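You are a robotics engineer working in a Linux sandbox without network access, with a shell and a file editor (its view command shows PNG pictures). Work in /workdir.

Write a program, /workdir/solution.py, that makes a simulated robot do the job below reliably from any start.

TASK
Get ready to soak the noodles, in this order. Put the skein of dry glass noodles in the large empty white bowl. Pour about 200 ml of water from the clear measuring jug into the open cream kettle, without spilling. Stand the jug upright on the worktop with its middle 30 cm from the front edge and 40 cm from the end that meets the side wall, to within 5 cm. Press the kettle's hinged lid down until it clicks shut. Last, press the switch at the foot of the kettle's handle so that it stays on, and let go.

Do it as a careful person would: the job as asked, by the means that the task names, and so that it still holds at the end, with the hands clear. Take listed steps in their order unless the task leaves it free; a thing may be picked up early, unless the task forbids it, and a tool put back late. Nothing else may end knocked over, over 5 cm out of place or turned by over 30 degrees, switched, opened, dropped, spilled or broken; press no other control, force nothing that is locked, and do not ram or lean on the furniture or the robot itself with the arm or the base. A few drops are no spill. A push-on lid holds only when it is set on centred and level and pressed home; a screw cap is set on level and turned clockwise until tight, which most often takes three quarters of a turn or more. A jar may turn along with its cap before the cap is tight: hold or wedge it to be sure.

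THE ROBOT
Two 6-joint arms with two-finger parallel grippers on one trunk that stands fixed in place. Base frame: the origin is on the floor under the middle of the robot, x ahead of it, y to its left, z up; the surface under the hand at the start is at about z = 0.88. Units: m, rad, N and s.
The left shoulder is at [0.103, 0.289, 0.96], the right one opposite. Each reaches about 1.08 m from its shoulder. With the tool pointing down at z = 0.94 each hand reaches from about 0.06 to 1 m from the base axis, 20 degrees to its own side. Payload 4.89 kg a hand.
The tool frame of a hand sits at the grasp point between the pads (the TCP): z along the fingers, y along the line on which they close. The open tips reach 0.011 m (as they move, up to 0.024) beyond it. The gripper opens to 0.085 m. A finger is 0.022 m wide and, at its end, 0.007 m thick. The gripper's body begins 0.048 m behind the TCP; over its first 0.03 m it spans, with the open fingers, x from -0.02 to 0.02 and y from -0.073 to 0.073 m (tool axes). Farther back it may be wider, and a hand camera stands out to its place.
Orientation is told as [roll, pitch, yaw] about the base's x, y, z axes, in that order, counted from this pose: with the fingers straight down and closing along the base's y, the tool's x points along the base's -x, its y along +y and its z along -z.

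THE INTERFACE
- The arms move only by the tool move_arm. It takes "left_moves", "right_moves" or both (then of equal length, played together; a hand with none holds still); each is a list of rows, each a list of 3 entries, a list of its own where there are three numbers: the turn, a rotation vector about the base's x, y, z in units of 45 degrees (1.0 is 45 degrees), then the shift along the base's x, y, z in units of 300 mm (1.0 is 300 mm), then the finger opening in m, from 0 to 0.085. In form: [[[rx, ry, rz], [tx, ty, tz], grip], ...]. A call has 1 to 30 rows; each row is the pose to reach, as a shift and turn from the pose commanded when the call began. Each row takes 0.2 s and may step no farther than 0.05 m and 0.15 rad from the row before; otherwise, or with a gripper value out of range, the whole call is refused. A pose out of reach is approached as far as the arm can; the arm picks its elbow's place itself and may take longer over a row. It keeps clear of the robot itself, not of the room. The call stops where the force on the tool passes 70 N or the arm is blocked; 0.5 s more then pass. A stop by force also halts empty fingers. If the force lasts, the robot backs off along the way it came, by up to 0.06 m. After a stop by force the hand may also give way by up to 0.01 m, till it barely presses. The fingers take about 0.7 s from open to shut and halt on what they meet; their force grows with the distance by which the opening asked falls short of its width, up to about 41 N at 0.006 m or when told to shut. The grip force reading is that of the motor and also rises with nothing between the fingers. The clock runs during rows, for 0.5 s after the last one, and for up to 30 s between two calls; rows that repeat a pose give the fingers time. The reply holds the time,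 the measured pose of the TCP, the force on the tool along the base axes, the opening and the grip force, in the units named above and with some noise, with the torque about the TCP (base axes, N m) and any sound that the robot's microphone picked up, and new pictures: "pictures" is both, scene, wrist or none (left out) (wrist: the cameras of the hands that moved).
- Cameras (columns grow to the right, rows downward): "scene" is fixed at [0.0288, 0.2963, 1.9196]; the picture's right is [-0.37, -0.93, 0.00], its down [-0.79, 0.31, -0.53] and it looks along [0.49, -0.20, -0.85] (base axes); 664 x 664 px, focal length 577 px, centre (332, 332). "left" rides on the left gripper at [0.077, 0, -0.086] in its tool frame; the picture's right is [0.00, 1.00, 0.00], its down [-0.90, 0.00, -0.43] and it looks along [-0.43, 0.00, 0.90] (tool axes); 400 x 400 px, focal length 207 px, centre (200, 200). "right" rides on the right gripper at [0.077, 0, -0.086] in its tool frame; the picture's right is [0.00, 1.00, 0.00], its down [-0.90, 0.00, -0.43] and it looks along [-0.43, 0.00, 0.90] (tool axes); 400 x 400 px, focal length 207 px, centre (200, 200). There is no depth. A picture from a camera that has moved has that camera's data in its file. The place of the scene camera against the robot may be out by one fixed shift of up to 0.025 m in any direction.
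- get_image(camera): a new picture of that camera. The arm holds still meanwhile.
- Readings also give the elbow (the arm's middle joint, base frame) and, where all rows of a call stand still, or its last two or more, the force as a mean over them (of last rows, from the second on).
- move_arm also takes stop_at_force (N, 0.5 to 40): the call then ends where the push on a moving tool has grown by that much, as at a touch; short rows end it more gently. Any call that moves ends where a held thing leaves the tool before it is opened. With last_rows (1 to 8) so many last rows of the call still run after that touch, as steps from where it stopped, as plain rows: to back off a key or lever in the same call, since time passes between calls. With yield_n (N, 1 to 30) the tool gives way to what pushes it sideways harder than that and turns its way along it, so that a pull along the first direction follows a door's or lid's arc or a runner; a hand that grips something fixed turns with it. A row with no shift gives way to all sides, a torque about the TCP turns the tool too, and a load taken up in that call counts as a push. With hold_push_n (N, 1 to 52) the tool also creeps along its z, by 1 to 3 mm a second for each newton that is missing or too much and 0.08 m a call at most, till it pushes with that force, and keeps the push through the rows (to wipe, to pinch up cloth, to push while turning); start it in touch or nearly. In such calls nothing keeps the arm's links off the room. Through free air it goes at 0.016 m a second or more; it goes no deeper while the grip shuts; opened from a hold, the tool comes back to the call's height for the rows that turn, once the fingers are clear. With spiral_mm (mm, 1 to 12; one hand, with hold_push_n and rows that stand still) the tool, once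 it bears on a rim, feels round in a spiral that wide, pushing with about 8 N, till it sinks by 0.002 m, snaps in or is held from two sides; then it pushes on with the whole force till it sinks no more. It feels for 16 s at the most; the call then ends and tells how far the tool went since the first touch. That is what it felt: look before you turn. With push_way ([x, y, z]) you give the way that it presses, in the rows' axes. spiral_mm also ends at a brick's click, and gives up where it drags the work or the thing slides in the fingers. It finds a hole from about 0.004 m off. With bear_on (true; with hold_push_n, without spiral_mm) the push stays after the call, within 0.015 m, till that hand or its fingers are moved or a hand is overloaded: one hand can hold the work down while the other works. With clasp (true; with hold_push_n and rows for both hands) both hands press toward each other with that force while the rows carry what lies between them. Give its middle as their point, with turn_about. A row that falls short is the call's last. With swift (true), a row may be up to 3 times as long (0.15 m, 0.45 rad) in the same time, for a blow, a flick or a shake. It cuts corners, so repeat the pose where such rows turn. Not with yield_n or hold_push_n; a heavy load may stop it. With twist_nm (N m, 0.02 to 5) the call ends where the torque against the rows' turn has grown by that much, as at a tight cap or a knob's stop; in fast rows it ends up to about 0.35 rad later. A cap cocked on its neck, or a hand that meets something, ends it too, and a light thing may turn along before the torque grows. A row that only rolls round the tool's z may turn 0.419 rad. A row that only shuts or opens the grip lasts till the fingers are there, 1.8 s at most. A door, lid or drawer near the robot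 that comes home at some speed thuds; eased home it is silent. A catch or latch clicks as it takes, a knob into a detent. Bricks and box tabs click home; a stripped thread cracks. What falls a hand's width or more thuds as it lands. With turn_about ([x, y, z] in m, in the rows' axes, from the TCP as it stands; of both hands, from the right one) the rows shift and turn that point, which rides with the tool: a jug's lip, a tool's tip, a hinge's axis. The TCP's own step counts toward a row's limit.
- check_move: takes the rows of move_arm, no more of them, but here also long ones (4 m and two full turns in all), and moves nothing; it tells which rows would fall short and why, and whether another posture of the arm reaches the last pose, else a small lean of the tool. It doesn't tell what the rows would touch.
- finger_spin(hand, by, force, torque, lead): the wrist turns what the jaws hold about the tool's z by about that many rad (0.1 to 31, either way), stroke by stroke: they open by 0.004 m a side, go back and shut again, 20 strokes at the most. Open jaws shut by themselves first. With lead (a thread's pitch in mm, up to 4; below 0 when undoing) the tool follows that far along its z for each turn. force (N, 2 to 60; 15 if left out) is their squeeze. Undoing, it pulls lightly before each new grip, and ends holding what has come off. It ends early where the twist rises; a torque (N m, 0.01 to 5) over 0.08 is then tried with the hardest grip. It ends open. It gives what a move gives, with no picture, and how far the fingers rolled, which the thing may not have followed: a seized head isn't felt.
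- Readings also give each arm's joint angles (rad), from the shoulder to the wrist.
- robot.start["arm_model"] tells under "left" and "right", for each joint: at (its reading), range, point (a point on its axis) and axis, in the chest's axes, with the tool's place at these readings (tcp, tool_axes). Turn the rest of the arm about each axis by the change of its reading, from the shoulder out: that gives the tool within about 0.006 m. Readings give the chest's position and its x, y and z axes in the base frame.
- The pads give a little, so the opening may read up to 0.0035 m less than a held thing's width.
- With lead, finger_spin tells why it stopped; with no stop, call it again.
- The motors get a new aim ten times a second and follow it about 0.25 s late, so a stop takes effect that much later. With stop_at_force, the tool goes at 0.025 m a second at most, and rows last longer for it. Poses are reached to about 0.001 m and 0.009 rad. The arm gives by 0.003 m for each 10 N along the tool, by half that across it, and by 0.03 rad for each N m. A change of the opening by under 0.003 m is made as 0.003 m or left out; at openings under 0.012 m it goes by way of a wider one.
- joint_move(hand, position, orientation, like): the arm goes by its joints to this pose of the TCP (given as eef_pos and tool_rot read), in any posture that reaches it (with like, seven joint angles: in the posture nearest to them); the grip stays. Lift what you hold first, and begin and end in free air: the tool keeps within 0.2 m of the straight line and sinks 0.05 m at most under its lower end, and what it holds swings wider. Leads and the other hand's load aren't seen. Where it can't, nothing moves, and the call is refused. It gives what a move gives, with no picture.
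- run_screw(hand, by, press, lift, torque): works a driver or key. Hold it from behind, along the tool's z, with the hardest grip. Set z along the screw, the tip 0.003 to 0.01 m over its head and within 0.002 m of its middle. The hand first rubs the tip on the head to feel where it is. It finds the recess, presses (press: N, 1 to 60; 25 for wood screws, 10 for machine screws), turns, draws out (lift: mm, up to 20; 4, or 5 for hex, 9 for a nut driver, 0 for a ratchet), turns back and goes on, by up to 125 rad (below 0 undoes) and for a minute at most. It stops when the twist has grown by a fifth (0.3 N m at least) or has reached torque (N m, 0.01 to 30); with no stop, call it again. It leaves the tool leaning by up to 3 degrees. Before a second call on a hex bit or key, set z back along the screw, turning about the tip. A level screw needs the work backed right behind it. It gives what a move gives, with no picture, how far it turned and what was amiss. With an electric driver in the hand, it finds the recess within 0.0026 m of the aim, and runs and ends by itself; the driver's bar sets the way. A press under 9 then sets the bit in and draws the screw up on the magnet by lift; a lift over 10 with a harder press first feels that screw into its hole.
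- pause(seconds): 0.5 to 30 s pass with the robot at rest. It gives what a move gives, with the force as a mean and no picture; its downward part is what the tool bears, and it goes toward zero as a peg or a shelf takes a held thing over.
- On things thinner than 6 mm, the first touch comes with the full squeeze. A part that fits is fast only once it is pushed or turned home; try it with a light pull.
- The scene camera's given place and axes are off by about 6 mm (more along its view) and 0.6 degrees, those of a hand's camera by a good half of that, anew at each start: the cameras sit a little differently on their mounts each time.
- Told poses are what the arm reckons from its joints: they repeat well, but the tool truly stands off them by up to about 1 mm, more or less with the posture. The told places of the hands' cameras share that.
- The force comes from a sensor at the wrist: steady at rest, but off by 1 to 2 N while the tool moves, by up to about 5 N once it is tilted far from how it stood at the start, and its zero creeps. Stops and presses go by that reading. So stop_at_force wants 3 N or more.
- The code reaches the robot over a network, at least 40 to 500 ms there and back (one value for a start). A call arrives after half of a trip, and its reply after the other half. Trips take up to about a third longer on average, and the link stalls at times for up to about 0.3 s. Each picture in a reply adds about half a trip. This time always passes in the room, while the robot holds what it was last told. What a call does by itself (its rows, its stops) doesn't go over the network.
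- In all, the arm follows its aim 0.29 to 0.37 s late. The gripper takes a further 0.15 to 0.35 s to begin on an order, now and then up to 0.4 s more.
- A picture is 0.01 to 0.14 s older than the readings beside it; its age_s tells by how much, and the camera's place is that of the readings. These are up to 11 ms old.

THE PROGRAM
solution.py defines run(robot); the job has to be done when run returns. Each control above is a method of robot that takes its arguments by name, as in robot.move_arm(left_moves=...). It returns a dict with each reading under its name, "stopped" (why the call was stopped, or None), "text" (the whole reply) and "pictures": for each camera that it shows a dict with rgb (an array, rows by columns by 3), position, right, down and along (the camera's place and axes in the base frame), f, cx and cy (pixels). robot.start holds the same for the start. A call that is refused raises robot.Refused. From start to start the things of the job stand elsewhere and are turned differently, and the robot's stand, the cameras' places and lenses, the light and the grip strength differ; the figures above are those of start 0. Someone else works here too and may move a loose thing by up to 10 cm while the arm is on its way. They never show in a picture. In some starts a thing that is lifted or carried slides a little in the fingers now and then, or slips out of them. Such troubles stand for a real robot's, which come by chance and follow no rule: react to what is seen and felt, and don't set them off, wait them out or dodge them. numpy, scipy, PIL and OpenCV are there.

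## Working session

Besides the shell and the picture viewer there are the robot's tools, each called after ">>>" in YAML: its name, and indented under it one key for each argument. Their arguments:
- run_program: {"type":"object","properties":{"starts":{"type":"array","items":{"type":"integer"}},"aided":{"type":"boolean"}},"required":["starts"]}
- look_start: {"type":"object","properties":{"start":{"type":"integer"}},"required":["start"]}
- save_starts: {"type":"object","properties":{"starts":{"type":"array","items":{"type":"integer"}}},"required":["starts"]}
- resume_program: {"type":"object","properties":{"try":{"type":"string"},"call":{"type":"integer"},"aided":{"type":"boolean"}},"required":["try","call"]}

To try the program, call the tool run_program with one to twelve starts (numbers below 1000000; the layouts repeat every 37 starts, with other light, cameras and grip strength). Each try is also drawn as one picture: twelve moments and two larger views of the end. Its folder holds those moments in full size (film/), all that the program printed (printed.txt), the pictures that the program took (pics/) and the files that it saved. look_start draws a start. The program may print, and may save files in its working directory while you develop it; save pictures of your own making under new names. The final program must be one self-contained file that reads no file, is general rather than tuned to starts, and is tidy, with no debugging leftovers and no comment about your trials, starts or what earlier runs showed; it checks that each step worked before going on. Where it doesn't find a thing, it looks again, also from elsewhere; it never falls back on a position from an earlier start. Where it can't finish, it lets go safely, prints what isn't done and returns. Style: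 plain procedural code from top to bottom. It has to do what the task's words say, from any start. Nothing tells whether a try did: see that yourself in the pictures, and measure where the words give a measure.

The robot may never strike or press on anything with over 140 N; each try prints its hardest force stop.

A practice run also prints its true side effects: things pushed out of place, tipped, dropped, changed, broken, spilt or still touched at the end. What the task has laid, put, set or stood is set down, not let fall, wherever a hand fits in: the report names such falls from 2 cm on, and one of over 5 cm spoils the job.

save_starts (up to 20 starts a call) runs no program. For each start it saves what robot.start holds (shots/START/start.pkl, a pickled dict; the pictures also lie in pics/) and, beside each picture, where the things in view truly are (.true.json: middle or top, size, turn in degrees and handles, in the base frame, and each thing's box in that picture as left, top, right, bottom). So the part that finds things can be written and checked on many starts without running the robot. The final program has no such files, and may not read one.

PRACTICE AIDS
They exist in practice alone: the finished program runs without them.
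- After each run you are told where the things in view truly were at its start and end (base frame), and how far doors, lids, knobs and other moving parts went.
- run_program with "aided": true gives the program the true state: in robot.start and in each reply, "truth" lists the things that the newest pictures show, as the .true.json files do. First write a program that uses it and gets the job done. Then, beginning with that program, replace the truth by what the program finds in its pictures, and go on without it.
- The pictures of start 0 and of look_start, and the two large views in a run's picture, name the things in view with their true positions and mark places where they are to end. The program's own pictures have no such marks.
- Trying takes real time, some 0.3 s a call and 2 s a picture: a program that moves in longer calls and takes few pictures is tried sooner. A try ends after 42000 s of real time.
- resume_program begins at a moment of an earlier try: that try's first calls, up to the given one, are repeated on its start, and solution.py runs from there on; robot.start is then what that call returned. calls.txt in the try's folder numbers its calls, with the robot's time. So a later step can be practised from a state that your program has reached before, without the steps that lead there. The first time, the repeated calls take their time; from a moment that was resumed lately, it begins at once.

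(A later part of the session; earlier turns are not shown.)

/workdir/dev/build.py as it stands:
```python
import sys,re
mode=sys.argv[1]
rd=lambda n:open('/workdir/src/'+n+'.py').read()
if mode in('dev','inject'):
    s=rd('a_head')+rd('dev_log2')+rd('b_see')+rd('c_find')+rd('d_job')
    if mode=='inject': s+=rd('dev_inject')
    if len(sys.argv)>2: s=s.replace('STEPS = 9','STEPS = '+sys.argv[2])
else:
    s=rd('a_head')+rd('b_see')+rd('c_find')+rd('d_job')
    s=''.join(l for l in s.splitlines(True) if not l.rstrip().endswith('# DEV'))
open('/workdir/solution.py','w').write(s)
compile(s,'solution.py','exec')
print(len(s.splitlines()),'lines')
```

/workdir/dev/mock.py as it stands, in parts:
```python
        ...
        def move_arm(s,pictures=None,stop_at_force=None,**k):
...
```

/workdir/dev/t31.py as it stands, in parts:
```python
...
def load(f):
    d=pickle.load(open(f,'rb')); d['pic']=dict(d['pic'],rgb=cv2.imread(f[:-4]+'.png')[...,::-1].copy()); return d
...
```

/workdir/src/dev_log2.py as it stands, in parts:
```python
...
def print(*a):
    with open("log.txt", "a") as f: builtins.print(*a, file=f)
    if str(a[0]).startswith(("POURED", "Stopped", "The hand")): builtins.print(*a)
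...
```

View /workdir/runs/039_start74068/film.png

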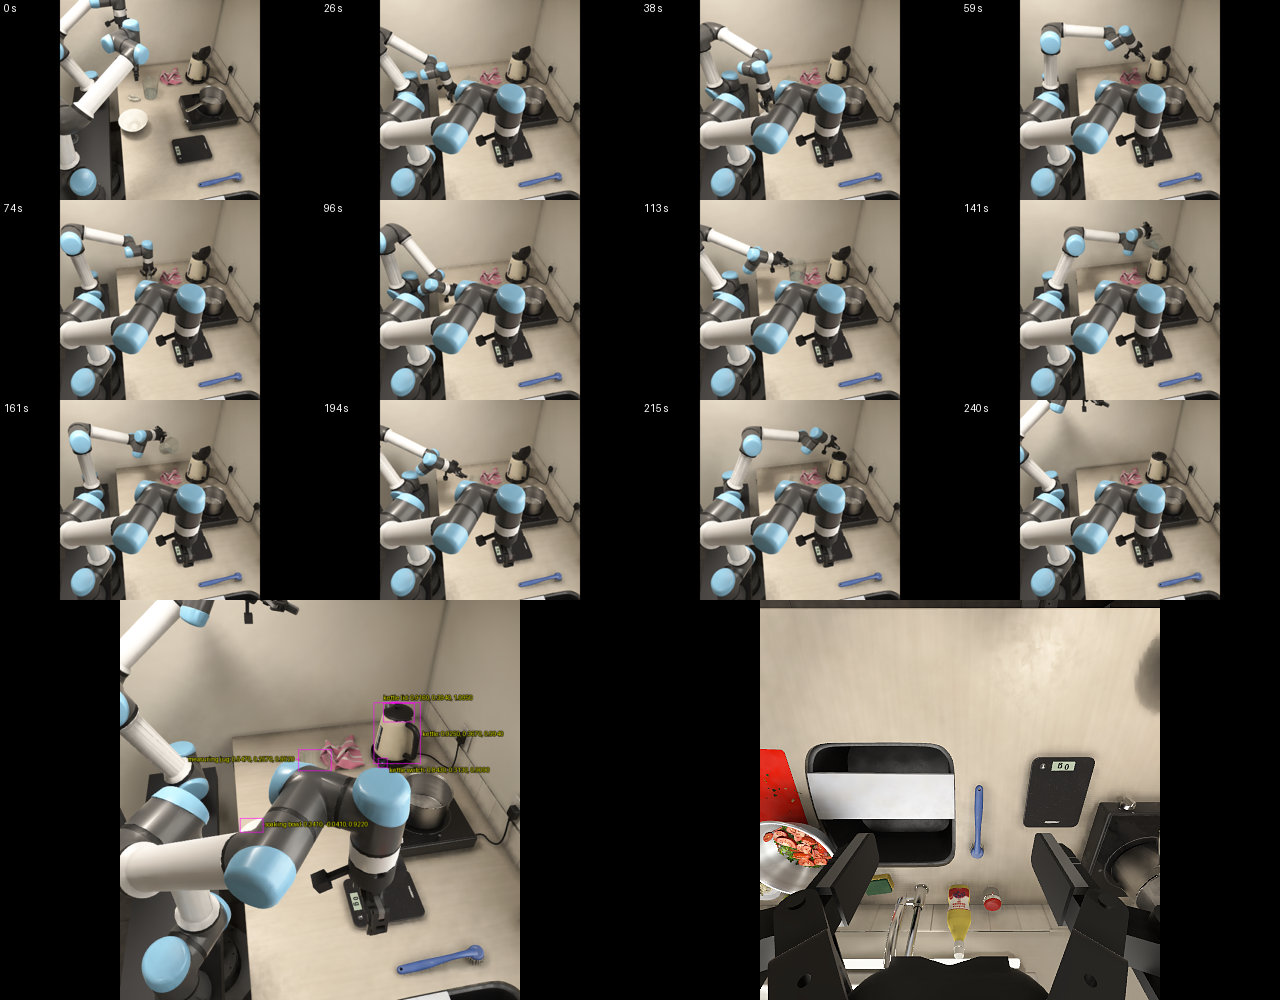

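```bash
cd /workdir && python - <<'EOF'
import cv2,numpy as np
def sheet(d,names,out,cols=5):
    ims=[]
    for n in names:
        im=cv2.imread(f'{d}/pics/{n}_left.png'); cv2.putText(im,n,(5,20),0,0.7,(0,0,255),2); ims.append(im)
    while len(ims)%cols: ims.append(np.zeros_like(ims[0]))
    cv2.imwrite(out,np.vstack([np.hstack(ims[i:i+cols]) for i in range(0,len(ims),cols)]))
sheet('runs/039_start74043','007 010 020 024 026 030 033 044 048 051 054 057 070 071 073 076 079'.split(),'/tmp/a.png')
sheet('runs/039_start74068','024 029 038 122'.split(),'/tmp/b.png',4)
EOF
ls runs/039_start74043 runs/039_start74043/film; ls runs/039_start74043/pics | head -12; cat runs/039_start74043/pics/020_left.json
```

```text
runs/039_start74043:
calls.txt
film
film.png
pics
printed.txt
solution.py

runs/039_start74043/film:
00_0s.png
01_25s.png
02_46s.png
03_64s.png
04_85s.png
05_105s.png
06_127s.png
07_162s.png
08_197s.png
09_237s.png
10_282s.png
11_323s.png
000_left.json
000_left.png
000_right.json
000_right.png
000_scene.json
000_scene.png
004_left.json
004_left.png
007_left.json
007_left.png
010_left.json
010_left.png
{"position": [0.2342, 0.2735, 1.1354], "right": [0.7127, 0.687, 0.1418], "down": [0.5846, -0.6934, 0.4212], "along": [0.3877, -0.2172, -0.8958], "f": 207.0, "cx": 200.0, "cy": 200.0, "age_s": 0.041}
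```

View /tmp/a.png

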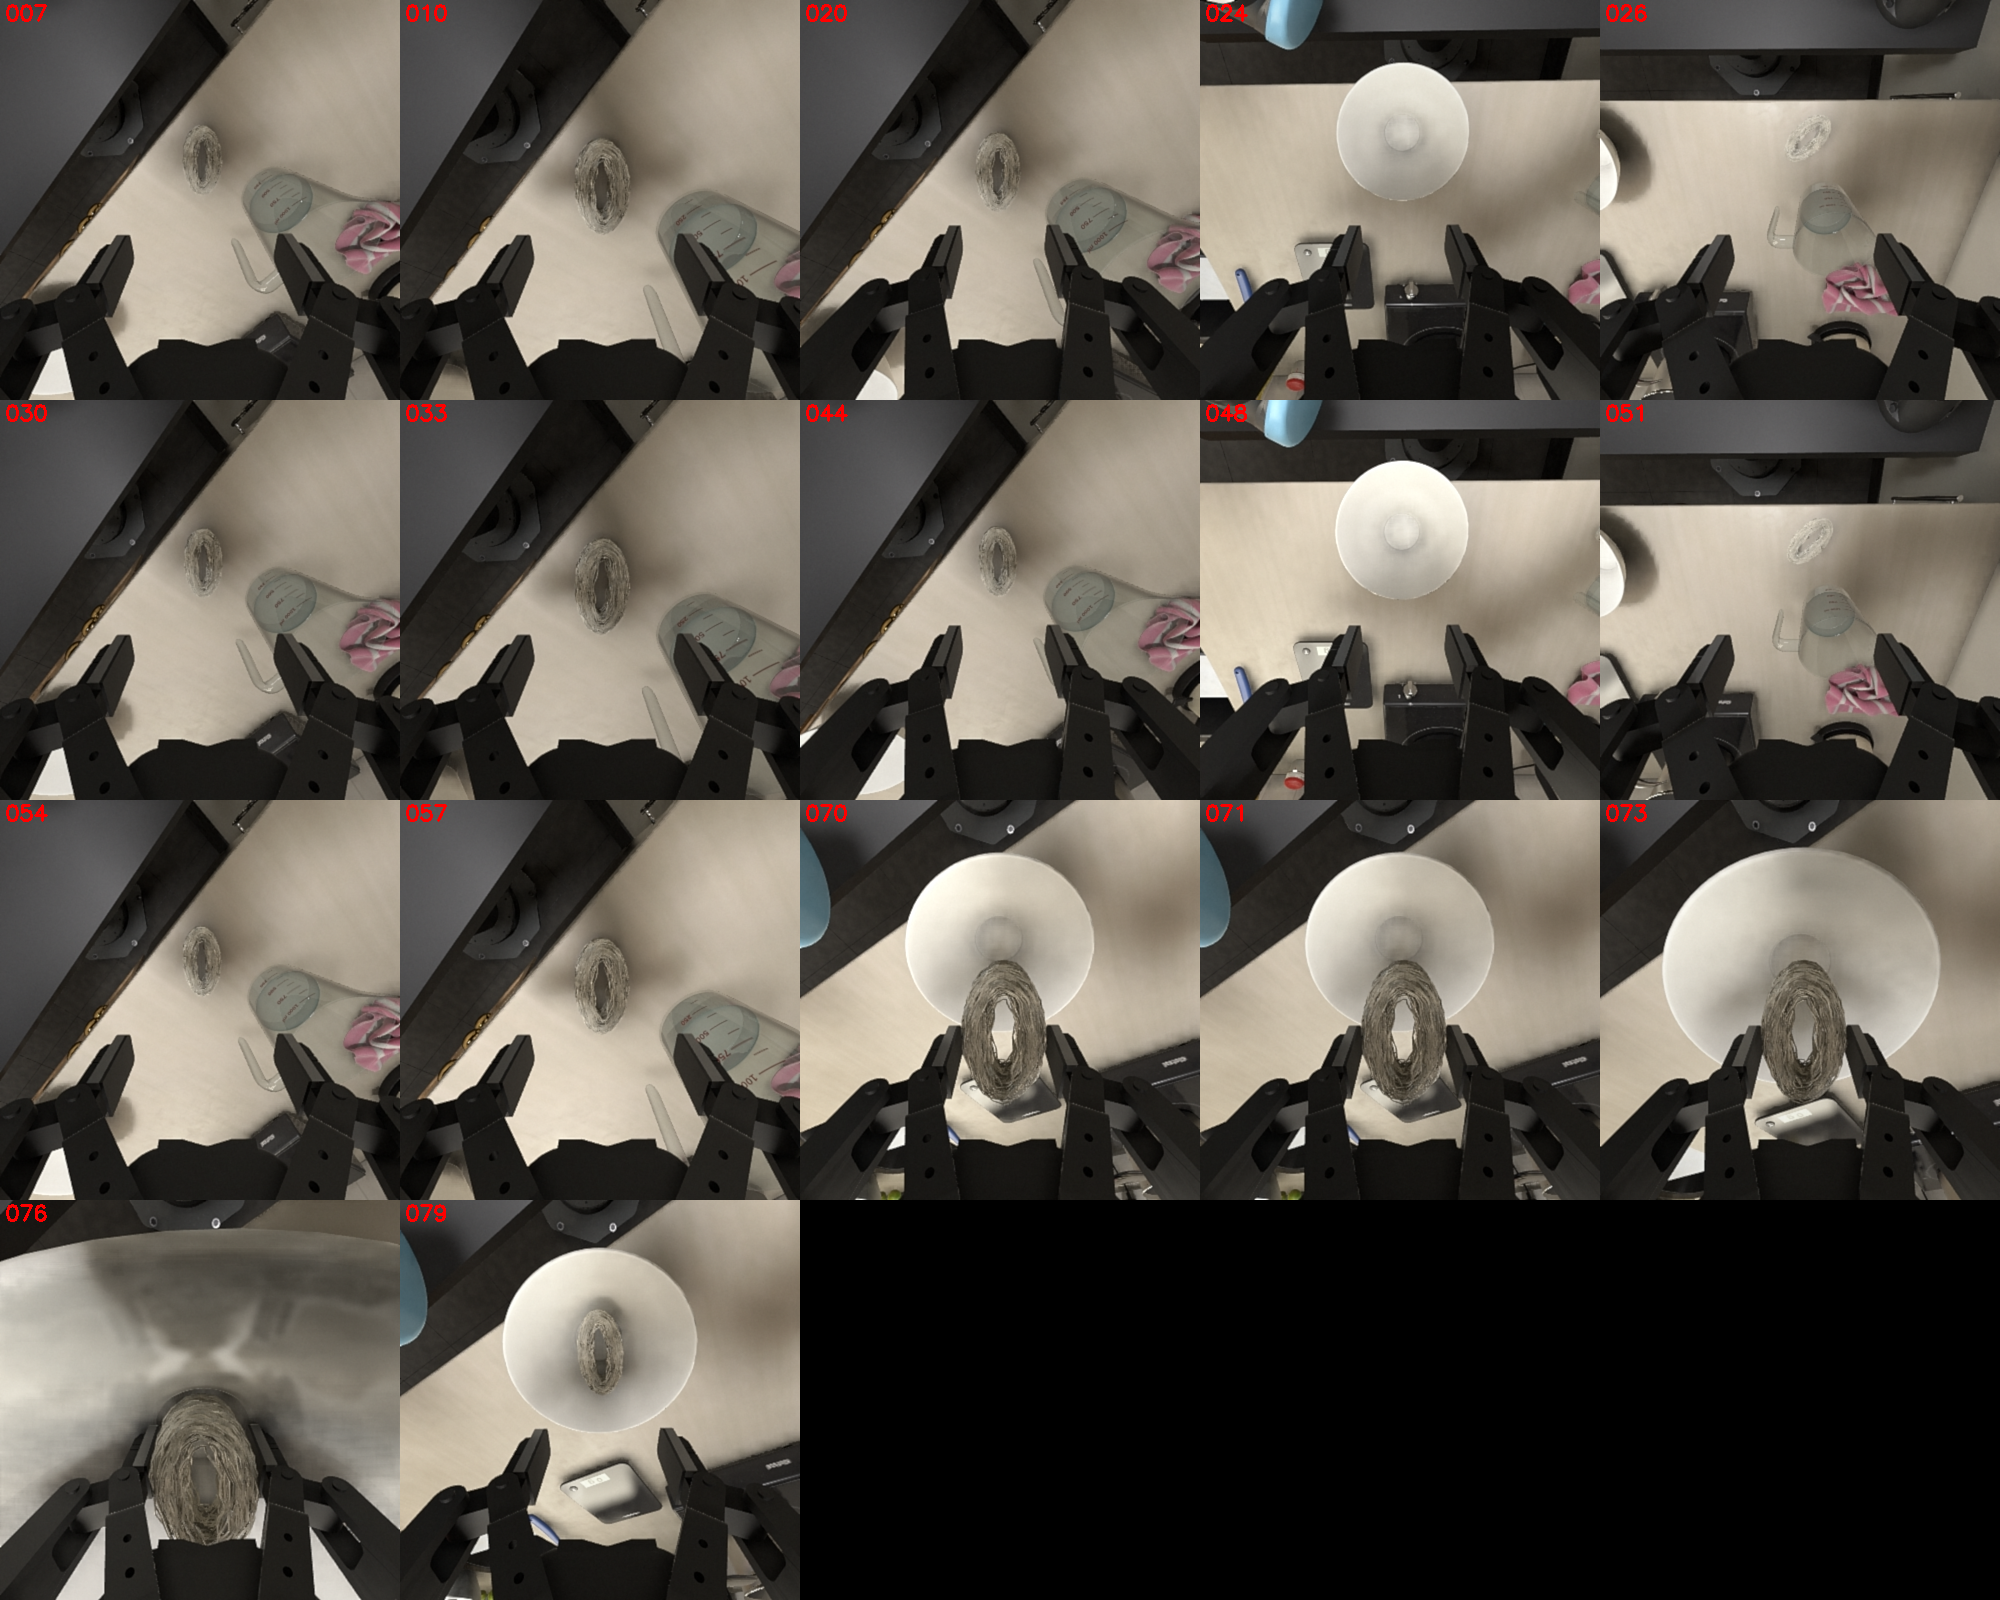

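View /tmp/b.png

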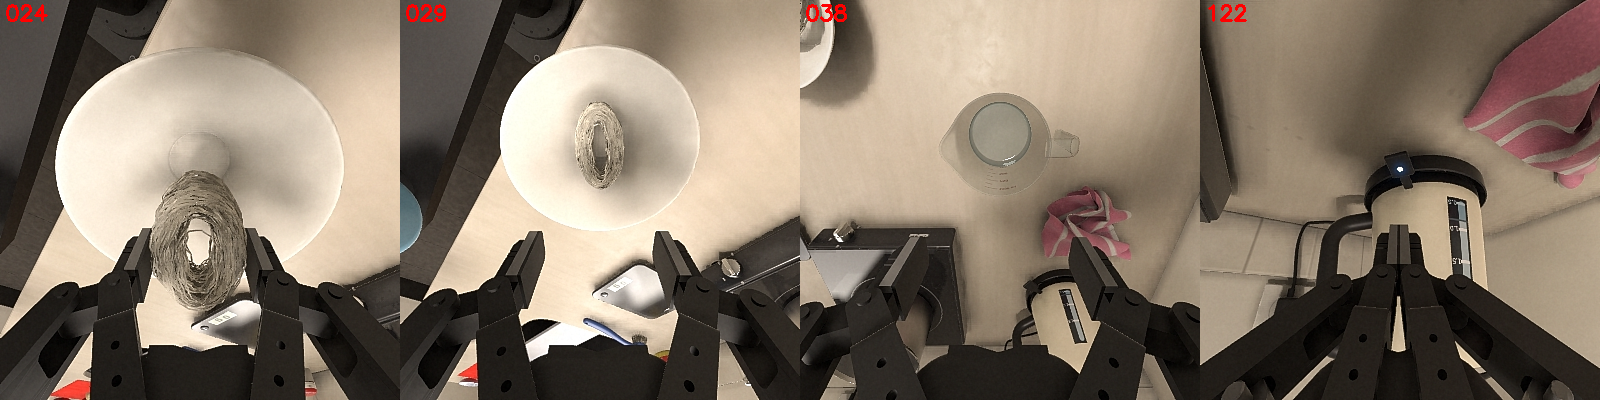

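```bash
cd /workdir && python dev/build.py dev 2
```

```text
1249 lines
```

>>> run_program:
  starts: [74043]
  aided: true

```text
start 74043: the program ran to its end; ended at 58 s after 26 calls; force stops 0; side effects: none; picture: runs/040_start74043/film.png
truly, at the start (base frame, m): skein of dry glass noodles middle [0.313, 0.241, 0.895], turned 134.0 degrees; soaking bowl middle [0.329, -0.149, 0.922], turned 14.0 degrees; measuring jug middle [0.445, 0.259, 0.952], turned -91.0 degrees; kettle middle [0.925, 0.317, 0.994], turned -70.0 degrees; worktop left of the sink top [0.45, -0.1, 0.88], turned -90.0 degrees; kettle lid middle [0.933, 0.297, 1.152], turned to 82.0 degrees (shut 0.0, open 82.0); kettle switch middle [0.842, 0.262, 0.918], turned to 0.0 degrees (shut 0.0, open 14.0)
truly, at the end (base frame, m): skein of dry glass noodles middle [0.331, -0.15, 0.926], turned 150.0 degrees; soaking bowl middle [0.329, -0.148, 0.922], turned 14.0 degrees; measuring jug middle [0.445, 0.259, 0.952], turned -91.0 degrees; kettle middle [0.925, 0.317, 0.994], turned -70.0 degrees; worktop left of the sink top [0.45, -0.1, 0.88], turned -90.0 degrees; kettle lid middle [0.933, 0.297, 1.152], turned to 82.0 degrees (shut 0.0, open 82.0); kettle switch middle [0.842, 0.262, 0.918], turned to 0.0 degrees (shut 0.0, open 14.0)
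truly, parts that move: kettle lid turns from 0 (shut) to 82 (open) degrees: 82 at the start, 82 to 82 on the way, 82 at the end; kettle switch turns from 0 (shut) to 14 (open) degrees: 0 at the start, 0 to 0 on the way, 0 at the end; kitchen scale tare button slides from 0 (shut) to 2 (open) mm: -0 at the start, -0 to -0 on the way, -0 at the end; induction plate heat dial turns from 210 (shut) to 0 (open) degrees: 210 at the start, 210 to 210 on the way, 210 at the end
```

```bash
cd /workdir && awk '/STEP skein/{s=1} s' runs/040_start74043/log.txt | cut -c1-250; python - <<'EOF'
import cv2,numpy as np,glob
f=sorted(glob.glob('/workdir/runs/039_start74043/film/*.png'))
print([cv2.imread(x).shape for x in f[:2]])
EOF
for n in 010 020 033 044 057 070 076; do python -c "
import json,numpy as np
d=json.load(open('/workdir/runs/039_start74043/pics/${n}_left.json'))
r,dn,al=(np.array(d[k]) for k in('right','down','along'))
t=np.radians(25.46); x=-np.cos(t)*dn-np.sin(t)*al; z=-np.sin(t)*dn+np.cos(t)*al
print('$n',(np.array(d['position'])-0.077*x+0.086*z).round(4),z.round(2))"; done
```

```text
STEP skein into the bowl
  t=11.9 r [0.5, -0.5601, 1.36] [0.0, 0.0, 0.0] F [0.1, -0.2, 0.6] T [0.04, 0.02, 0.01] w 0.0852 0.1 
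plan_pick left 0.017 [ 0.1   0.1  -0.99]
  t=14.5 l [0.2914, 0.2215, 1.0922] [0.14, -0.005, -0.813] F [-0.1, -0.1, 0.1] T [0.04, -0.02, -0.01] w 0.0852 0.1 
 pic v04_close_skein190 {'skein o': ([0.313, 0.241, 0.895], 134.0, 0), 'soaking': ([0.329, -0.149, 0.922], 14.0, 0), 'measuri': ([0.445, 0.259, 0.952], -91.0, 0)}
SEE skein [0.311 0.242] yaw 135 err [-2.  1.] 1  merit [1.74, 1.61, 1.56, 0.98]
  t=19.7 l [0.3012, 0.2326, 0.9985] [0.142, 0.002, -0.798] F [-0.3, 0.0, 0.1] T [0.0, -0.04, -0.02] w 0.0852 0.2 
 pic v05_close_skein095 {'skein o': ([0.313, 0.241, 0.895], 134.0, 0), 'soaking': ([0.329, -0.149, 0.922], 14.0, 0), 'measuri': ([0.445, 0.259, 0.952], -91.0, 0)}
SEE skein [0.313 0.241] yaw 134 err [-0.  0.] 0  merit [2.18, 1.84, 1.84, 0.71]
  t=22.7 l [0.3071, 0.2361, 0.9533] [0.141, 0.001, -0.789] F [-0.1, -0.2, 0.4] T [0.01, -0.02, 0.0] w 0.0763 0.0 
  t=25.5 l [0.3129, 0.241, 0.9042] [0.14, 0.002, -0.798] F [-0.3, -0.1, 0.1] T [0.01, -0.06, -0.01] w 0.0763 0.1 
  t=27.2 l [0.3129, 0.241, 0.9042] [0.14, 0.002, -0.798] F [-0.5, 0.2, 0.1] T [-0.04, -0.08, -0.02] w 0.0604 0.0 
  t=29.9 l [0.3135, 0.2411, 0.9052] [0.136, 0.002, -0.799] F [-0.5, 0.3, 2.6] T [-0.02, -0.04, -0.02] w 0.0559 8.6 
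  t=31.4 l [0.3135, 0.2411, 0.9052] [0.136, 0.002, -0.799] F [-0.5, 0.3, 3.0] T [-0.05, -0.02, -0.03] w 0.0559 8.0 
  t=32.5 l [0.3135, 0.2411, 0.9052] [0.136, 0.002, -0.799] F [-0.4, 0.1, 2.6] T [-0.04, -0.01, -0.02] w 0.0559 8.8 
  t=35.3 l [0.2929, 0.2228, 1.0912] [0.142, -0.002, -0.799] F [-0.1, -0.8, -0.6] T [0.12, -0.02, -0.02] w 0.0547 4.9 
plan_drop left 0.008
  t=39.1 l [0.3248, -0.1502, 1.0846] [0.017, -0.173, -0.526] F [-0.9, 0.2, -1.0] T [-0.04, -0.12, -0.02] w 0.0547 4.9 
 pic v06_close_bowl160 {'skein o': ([0.327, -0.151, 1.072], 149.0, 10), 'soaking': ([0.329, -0.149, 0.922], 14.0, 0), 'measuri': ([0.445, 0.259, 0.952], -91.0, 0)}
SEE bowl [ 0.328 -0.149] yaw 0 err [-1.  0.] 0  merit [1.54, 0.36, 0.31]
  t=43.0 l [0.3283, -0.1484, 1.008] [0.017, -0.173, -0.526] F [-0.8, -0.2, -0.6] T [0.01, -0.12, 0.0] w 0.0547 4.8 
 pic v07_close_bowl083 {'skein o': ([0.331, -0.149, 0.996], 149.0, 10), 'soaking': ([0.329, -0.149, 0.922], 14.0, 0), 'measuri': ([0.445, 0.259, 0.952], -91.0, 0)}
SEE bowl [ 0.328 -0.149] yaw 0 err [-1.  0.] 0  merit [1.38, 0.34, 0.28]
  t=47.2 l [0.3284, -0.1492, 0.9362] [0.026, -0.169, -0.527] F [-0.5, 0.1, -1.3] T [-0.03, -0.09, -0.02] w 0.0541 4.6 !! ["stopped in row 3 (left hand): the force on the tool changed by as much as was asked; the commanded pose now lies on the row's l
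  t=48.7 l [0.3282, -0.1491, 0.9364] [0.026, -0.169, -0.527] F [-0.8, 0.0, -1.2] T [-0.02, -0.13, -0.02] w 0.0683 0.0 
  t=50.5 l [0.3279, -0.1488, 1.0798] [0.026, -0.169, -0.527] F [-0.7, 0.3, -0.3] T [-0.04, -0.09, -0.04] w 0.0683 0.1 
 pic v08_skein_is_in_bowl {'skein o': ([0.331, -0.15, 0.926], 150.0, 7), 'soaking': ([0.329, -0.148, 0.922], 14.0, 0), 'measuri': ([0.445, 0.259, 0.952], -91.0, 0)}
in bowl True (np.float64(0.9848484848484849), np.float32(2.4924703))
  t=51.6 r [0.5001, -0.56, 1.36] [0.0, 0.0, 0.0] F [0.2, -0.4, -0.4] T [0.06, 0.03, 0.0] w 0.0852 0.0 
  t=53.0 l [0.3279, -0.1496, 1.1802] [0.026, -0.169, -0.527] F [-0.4, 0.2, -0.1] T [-0.05, -0.07, -0.03] w 0.0683 0.0 
  t=57.5 l [0.5002, 0.3402, 1.5407] [0.002, -1.049, -0.005] F [-4.0, -2.6, -1.9] T [0.11, -0.5, 0.23] w 0.0683 0.0 
[(400, 640, 3), (400, 640, 3)]
010 [0.3011 0.2327 0.9983] [ 0.1   0.08 -0.99]
020 [0.2962 0.2269 1.0499] [ 0.1   0.1  -0.99]
033 [0.3    0.2281 0.999 ] [ 0.09  0.1  -0.99]
044 [0.2898 0.2192 1.0926] [ 0.11  0.09 -0.99]
057 [0.2964 0.2251 0.9983] [ 0.11  0.1  -0.99]
070 [ 0.3257 -0.149   1.0848] [ 0.16 -0.07 -0.99]
076 [ 0.3279 -0.1487  0.9125] [ 0.16 -0.07 -0.99]
```

```bash
cd /workdir && cat > solution.py <<'EOF'
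def show(r):
    print(r["clock"], r["left_eef_pos"], r["left_force"], "w", r["left_grip_width"], r["left_finger_force"], r.get("stopped"), r.get("heard"))
    print([l[:200] for l in r["text"].split("\n") if not l.startswith(("clock", "left_", "right_", "chest", "pictures", "left joints", "right joints"))])
    print([(x["centre"], x.get("yaw"), x.get("tilt"), x.get("size")) for x in r.get("truth") or [] if x["name"].startswith("skein")])
def run(robot):
    show(robot.start)
    show(robot.move_arm(left_moves=[[[0,0,0],[0,0,0],0.053]], pictures="wrist"))
EOF
```

```text
(no output)
```

>>> resume_program:
  try: "039_start74043"
  call: 14
  aided: true

```text
start 74043: the program ran to its end; ended at 33 s after 1 calls; force stops 0; side effects: dry noodles is still touched; picture: runs/041_start74043/film.png
truly, at the start (base frame, m): skein of dry glass noodles middle [0.313, 0.241, 0.895], turned 134.0 degrees; soaking bowl middle [0.329, -0.149, 0.922], turned 14.0 degrees; measuring jug middle [0.445, 0.259, 0.952], turned -91.0 degrees; kettle middle [0.925, 0.317, 0.994], turned -70.0 degrees; worktop left of the sink top [0.45, -0.1, 0.88], turned -90.0 degrees; kettle lid middle [0.933, 0.297, 1.152], turned to 82.0 degrees (shut 0.0, open 82.0); kettle switch middle [0.842, 0.262, 0.918], turned to 0.0 degrees (shut 0.0, open 14.0)
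truly, at the end (base frame, m): skein of dry glass noodles middle [0.314, 0.242, 0.895], turned 134.0 degrees; soaking bowl middle [0.329, -0.149, 0.922], turned 14.0 degrees; measuring jug middle [0.445, 0.259, 0.952], turned -91.0 degrees; kettle middle [0.925, 0.317, 0.994], turned -70.0 degrees; worktop left of the sink top [0.45, -0.1, 0.88], turned -90.0 degrees; kettle lid middle [0.933, 0.297, 1.152], turned to 82.0 degrees (shut 0.0, open 82.0); kettle switch middle [0.842, 0.262, 0.918], turned to 0.0 degrees (shut 0.0, open 14.0); dish cloth middle [0.691, 0.376, 0.896], its own corners [[0.66, 0.407, 0.881], [0.62, 0.327, 0.882], [0.762, 0.317, 0.881], [0.788, 0.493, 0.892]], 30% lying open
truly, parts that move: kettle lid turns from 0 (shut) to 82 (open) degrees: 82 at the start, 82 to 82 on the way, 82 at the end; kettle switch turns from 0 (shut) to 14 (open) degrees: 0 at the start, 0 to 0 on the way, 0 at the end
31.8 [0.3125, 0.2412, 0.9052] [0.0, -0.1, 2.6] w 0.0559 8.5 None None
[]
[([0.314, 0.242, 0.895], 134.0, 0, [0.1, 0.056, 0.03])]
32.8 [0.3125, 0.2412, 0.9052] [-0.3, 0.1, 2.4] w 0.0559 8.4 None None
[]
[([0.314, 0.242, 0.895], 134.0, 0, [0.1, 0.056, 0.03])]
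```

>>> resume_program:
  try: "039_start74043"
  call: 15
  aided: true

```text
start 74043: the program ran to its end; ended at 35 s after 1 calls; force stops 0; side effects: none; picture: runs/042_start74043/film.png
truly, at the start (base frame, m): skein of dry glass noodles middle [0.313, 0.241, 0.895], turned 134.0 degrees; soaking bowl middle [0.329, -0.149, 0.922], turned 14.0 degrees; measuring jug middle [0.445, 0.259, 0.952], turned -91.0 degrees; kettle middle [0.925, 0.317, 0.994], turned -70.0 degrees; worktop left of the sink top [0.45, -0.1, 0.88], turned -90.0 degrees; kettle lid middle [0.933, 0.297, 1.152], turned to 82.0 degrees (shut 0.0, open 82.0); kettle switch middle [0.842, 0.262, 0.918], turned to 0.0 degrees (shut 0.0, open 14.0)
truly, at the end (base frame, m): skein of dry glass noodles middle [0.311, 0.238, 0.895], turned 133.0 degrees; soaking bowl middle [0.329, -0.149, 0.922], turned 14.0 degrees; measuring jug middle [0.445, 0.259, 0.952], turned -91.0 degrees; kettle middle [0.925, 0.317, 0.994], turned -70.0 degrees; worktop left of the sink top [0.45, -0.1, 0.88], turned -90.0 degrees; kettle lid middle [0.933, 0.297, 1.152], turned to 82.0 degrees (shut 0.0, open 82.0); kettle switch middle [0.842, 0.262, 0.918], turned to 0.0 degrees (shut 0.0, open 14.0); dish cloth middle [0.691, 0.376, 0.896], its own corners [[0.66, 0.407, 0.881], [0.62, 0.327, 0.882], [0.762, 0.317, 0.881], [0.788, 0.493, 0.892]], 30% lying open
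truly, parts that move: kettle lid turns from 0 (shut) to 82 (open) degrees: 82 at the start, 82 to 82 on the way, 82 at the end; kettle switch turns from 0 (shut) to 14 (open) degrees: 0 at the start, 0 to 0 on the way, 0 at the end
34.0 [0.2969, 0.2275, 1.0498] [-0.8, 0.2, -0.2] w 0.0532 0.4 stopped in row 8 (left hand): the held thing left the tool; the commanded pose is now the measured one None
['stopped in row 8 (left hand): the held thing left the tool; the commanded pose is now the measured one']
[([0.311, 0.238, 0.895], 133.0, 0, [0.1, 0.056, 0.03])]
35.0 [0.2968, 0.2275, 1.0499] [-0.4, 0.1, -0.1] w 0.0532 0.1 None None
[]
[([0.311, 0.238, 0.895], 133.0, 0, [0.1, 0.056, 0.03])]
```

>>> resume_program:
  try: "039_start74043"
  call: 32
  aided: true

```text
start 74043: the program ran to its end; ended at 66 s after 1 calls; force stops 0; side effects: dry noodles is still touched; picture: runs/043_start74043/film.png
truly, at the start (base frame, m): skein of dry glass noodles middle [0.313, 0.241, 0.895], turned 134.0 degrees; soaking bowl middle [0.329, -0.149, 0.922], turned 14.0 degrees; measuring jug middle [0.445, 0.259, 0.952], turned -91.0 degrees; kettle middle [0.925, 0.317, 0.994], turned -70.0 degrees; worktop left of the sink top [0.45, -0.1, 0.88], turned -90.0 degrees; kettle lid middle [0.933, 0.297, 1.152], turned to 82.0 degrees (shut 0.0, open 82.0); kettle switch middle [0.842, 0.262, 0.918], turned to 0.0 degrees (shut 0.0, open 14.0)
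truly, at the end (base frame, m): skein of dry glass noodles middle [0.312, 0.238, 0.895], turned 133.0 degrees; soaking bowl middle [0.329, -0.149, 0.922], turned 14.0 degrees; measuring jug middle [0.445, 0.259, 0.952], turned -91.0 degrees; kettle middle [0.925, 0.317, 0.994], turned -70.0 degrees; worktop left of the sink top [0.45, -0.1, 0.88], turned -90.0 degrees; kettle lid middle [0.933, 0.297, 1.152], turned to 82.0 degrees (shut 0.0, open 82.0); kettle switch middle [0.842, 0.262, 0.918], turned to 0.0 degrees (shut 0.0, open 14.0); dish cloth middle [0.691, 0.376, 0.896], its own corners [[0.66, 0.407, 0.881], [0.62, 0.327, 0.882], [0.762, 0.317, 0.881], [0.788, 0.493, 0.892]], 30% lying open
truly, parts that move: kettle lid turns from 0 (shut) to 82 (open) degrees: 82 at the start, 82 to 82 on the way, 82 at the end; kettle switch turns from 0 (shut) to 14 (open) degrees: 0 at the start, 0 to 0 on the way, 0 at the end; kitchen scale tare button slides from 0 (shut) to 2 (open) mm: -0 at the start, -0 to -0 on the way, -0 at the end; induction plate heat dial turns from 210 (shut) to 0 (open) degrees: 210 at the start, 210 to 210 on the way, 210 at the end
64.8 [0.3101, 0.238, 0.9049] [-0.5, 0.5, 3.2] w 0.0556 8.4 None None
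[]
[([0.312, 0.238, 0.895], 133.0, 0, [0.1, 0.056, 0.03])]
65.8 [0.3101, 0.238, 0.9049] [-0.7, 0.5, 3.2] w 0.0553 8.2 None None
[]
[([0.312, 0.238, 0.895], 133.0, 0, [0.1, 0.056, 0.03])]
```

>>> resume_program:
  try: "039_start74043"
  call: 33
  aided: true

```text
start 74043: the program ran to its end; ended at 68 s after 1 calls; force stops 0; side effects: none; picture: runs/044_start74043/film.png
truly, at the start (base frame, m): skein of dry glass noodles middle [0.313, 0.241, 0.895], turned 134.0 degrees; soaking bowl middle [0.329, -0.149, 0.922], turned 14.0 degrees; measuring jug middle [0.445, 0.259, 0.952], turned -91.0 degrees; kettle middle [0.925, 0.317, 0.994], turned -70.0 degrees; worktop left of the sink top [0.45, -0.1, 0.88], turned -90.0 degrees; kettle lid middle [0.933, 0.297, 1.152], turned to 82.0 degrees (shut 0.0, open 82.0); kettle switch middle [0.842, 0.262, 0.918], turned to 0.0 degrees (shut 0.0, open 14.0)
truly, at the end (base frame, m): skein of dry glass noodles middle [0.308, 0.235, 0.895], turned 134.0 degrees; soaking bowl middle [0.329, -0.149, 0.922], turned 14.0 degrees; measuring jug middle [0.445, 0.259, 0.952], turned -91.0 degrees; kettle middle [0.925, 0.317, 0.994], turned -70.0 degrees; worktop left of the sink top [0.45, -0.1, 0.88], turned -90.0 degrees; kettle lid middle [0.933, 0.297, 1.152], turned to 82.0 degrees (shut 0.0, open 82.0); kettle switch middle [0.842, 0.262, 0.918], turned to 0.0 degrees (shut 0.0, open 14.0); dish cloth middle [0.691, 0.376, 0.896], its own corners [[0.66, 0.407, 0.881], [0.62, 0.327, 0.882], [0.762, 0.317, 0.881], [0.788, 0.493, 0.892]], 30% lying open
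truly, parts that move: kettle lid turns from 0 (shut) to 82 (open) degrees: 82 at the start, 82 to 82 on the way, 82 at the end; kettle switch turns from 0 (shut) to 14 (open) degrees: 0 at the start, 0 to 0 on the way, 0 at the end
66.0 [0.3044, 0.2327, 0.956] [0.0, -0.2, -0.8] w 0.0512 22.2 stopped in row 3 (left hand): the held thing left the tool; the commanded pose is now the measured one None
['stopped in row 3 (left hand): the held thing left the tool; the commanded pose is now the measured one']
[([0.306, 0.234, 0.943], 134.0, 6, [0.1, 0.056, 0.03])]
67.7 [0.3043, 0.2328, 0.9559] [-0.3, -0.4, -0.5] w 0.0532 0.0 None None
[]
[([0.308, 0.235, 0.895], 134.0, 0, [0.1, 0.056, 0.03])]
```

```bash
cd /workdir && cp dev/final_v2.py solution.py && python - <<'EOF'
import glob,re
for f in sorted(glob.glob('runs/0*/log.txt')):
    L=open(f).read().split('\n')
    try: a=next(i for i,l in enumerate(L) if l.startswith('plan_pick'))
    except StopIteration: 
        a=0
    out=[];ax=''
    for l in L[a:]:
        if l.startswith('STEP water'): break
        if l.startswith('plan_pick'): ax=l[l.find('['):]
        m=re.match(r'\s+t=([\d.]+) (\w) \[(.*?)\] \[(.*?)\] F \[(.*?)\] T .* w ([\d.]+) ([\d.]+)',l)
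        if m:
            z=float(m.group(3).split(',')[2]); w=float(m.group(6)); g=float(m.group(7)); fz=float(m.group(5).split(',')[2])
            if 0.04<w<0.0585 and (z<0.91 or (out and out[-1][0]<0.91)): out.append((z,w,g,fz,'!' if 'left the' in l else ''))
    if out and (max(o[2] for o in out)>7 or any(o[4] for o in out) or max(o[3] for o in out)>1.5):
        print(f[5:-8],ax,' '.join('%s%.1f/%.1f/z%.1f%s'%('^' if o[0]>0.91 else '',o[1]*1000,o[2],o[3],o[4]) for o in out[:9]))
EOF
```

```text
014_start0 [ 0.  0. -1.] 53.6/9.8/z3.6 ^53.6/10.0/z-0.7
014_start26 [ 0.  0. -1.] 54.0/6.5/z1.8 ^54.0/6.5/z-1.1 54.0/7.1/z1.0
014_start29 [ 0.  0. -1.] 53.6/6.5/z2.9 ^53.6/6.0/z-0.9
014_start9 [ 0.  0. -1.] 54.0/6.1/z1.8 ^53.6/6.1/z-0.4 53.6/6.2/z0.9
015_start100 [ 0.  0. -1.] 54.0/6.3/z2.9 ^54.0/6.3/z-0.6
015_start102 [ 0.  0. -1.] 53.3/7.9/z4.5 ^53.3/8.2/z-0.1
015_start108 [ 0.  0. -1.] 53.6/6.3/z2.5 ^53.6/6.0/z-0.1
015_start79 [ 0.  0. -1.] 53.6/8.6/z2.4 ^53.6/9.0/z-0.8
015_start83 [ 0.  0. -1.] 53.6/6.5/z2.3 ^53.6/6.6/z-0.1
015_start95 [ 0.  0. -1.] 54.0/6.7/z2.5 ^54.0/6.3/z-1.3
016_start115 [ 0.  0. -1.] 53.2/9.5/z4.9 ^53.2/9.0/z-0.4
016_start119 [ 0.  0. -1.] 54.0/7.1/z1.4 ^53.6/6.8/z-0.8
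016_start121 [ 0.  0. -1.] 53.6/6.5/z1.8 ^53.6/6.4/z-0.8
016_start126 [ 0.  0. -1.] 53.1/10.7/z0.6 ^53.1/10.1/z-1.3
016_start128 [ 0.  0. -1.] 53.2/7.9/z-0.2 ^53.2/8.2/z-0.2
016_start129 [ 0.  0. -1.] 53.6/7.4/z2.6 ^53.2/7.4/z-0.4
016_start130 [ 0.  0. -1.] 53.7/7.3/z0.7 ^53.7/7.0/z-0.6
016_start133 [ 0.  0. -1.] 54.3/5.9/z3.1 ^53.9/5.1/z-0.5
016_start3 [ 0.  0. -1.] 53.6/7.6/z-0.2 ^53.6/7.7/z-0.8
017_start126 [ 0.  0. -1.] 53.8/9.7/z2.9 ^53.8/9.4/z-1.1 53.8/9.8/z-0.3 ^53.8/9.3/z-0.9
017_start134 [ 0.  0. -1.] 53.6/6.0/z1.8 ^53.6/6.2/z-0.6 53.6/6.8/z2.0 ^53.6/5.9/z-0.5
017_start135 [ 0.  0. -1.] 51.3/0.0/z-0.2 53.9/6.1/z2.2 ^53.9/6.0/z-1.0
017_start136 [ 0.  0. -1.] 54.1/5.6/z1.7 ^54.1/5.0/z-0.4
021_start74001 [ 0.  0. -1.] 54.4/0.6/z0.6! ^52.5/3.2/z-0.9
036_start74001 [ 0.  0. -1.] 54.4/5.3/z3.0 54.4/5.8/z2.7 54.4/5.3/z3.2 ^54.4/5.0/z-0.8
036_start83 [ 0.  0. -1.] 54.4/3.0/z1.9 54.4/3.7/z2.0 54.4/3.4/z1.9 ^54.4/3.3/z-0.2
040_start74043 [ 0.1   0.1  -0.99] 55.9/8.6/z2.6 55.9/8.0/z3.0 55.9/8.8/z2.6 ^54.7/4.9/z-0.6
```

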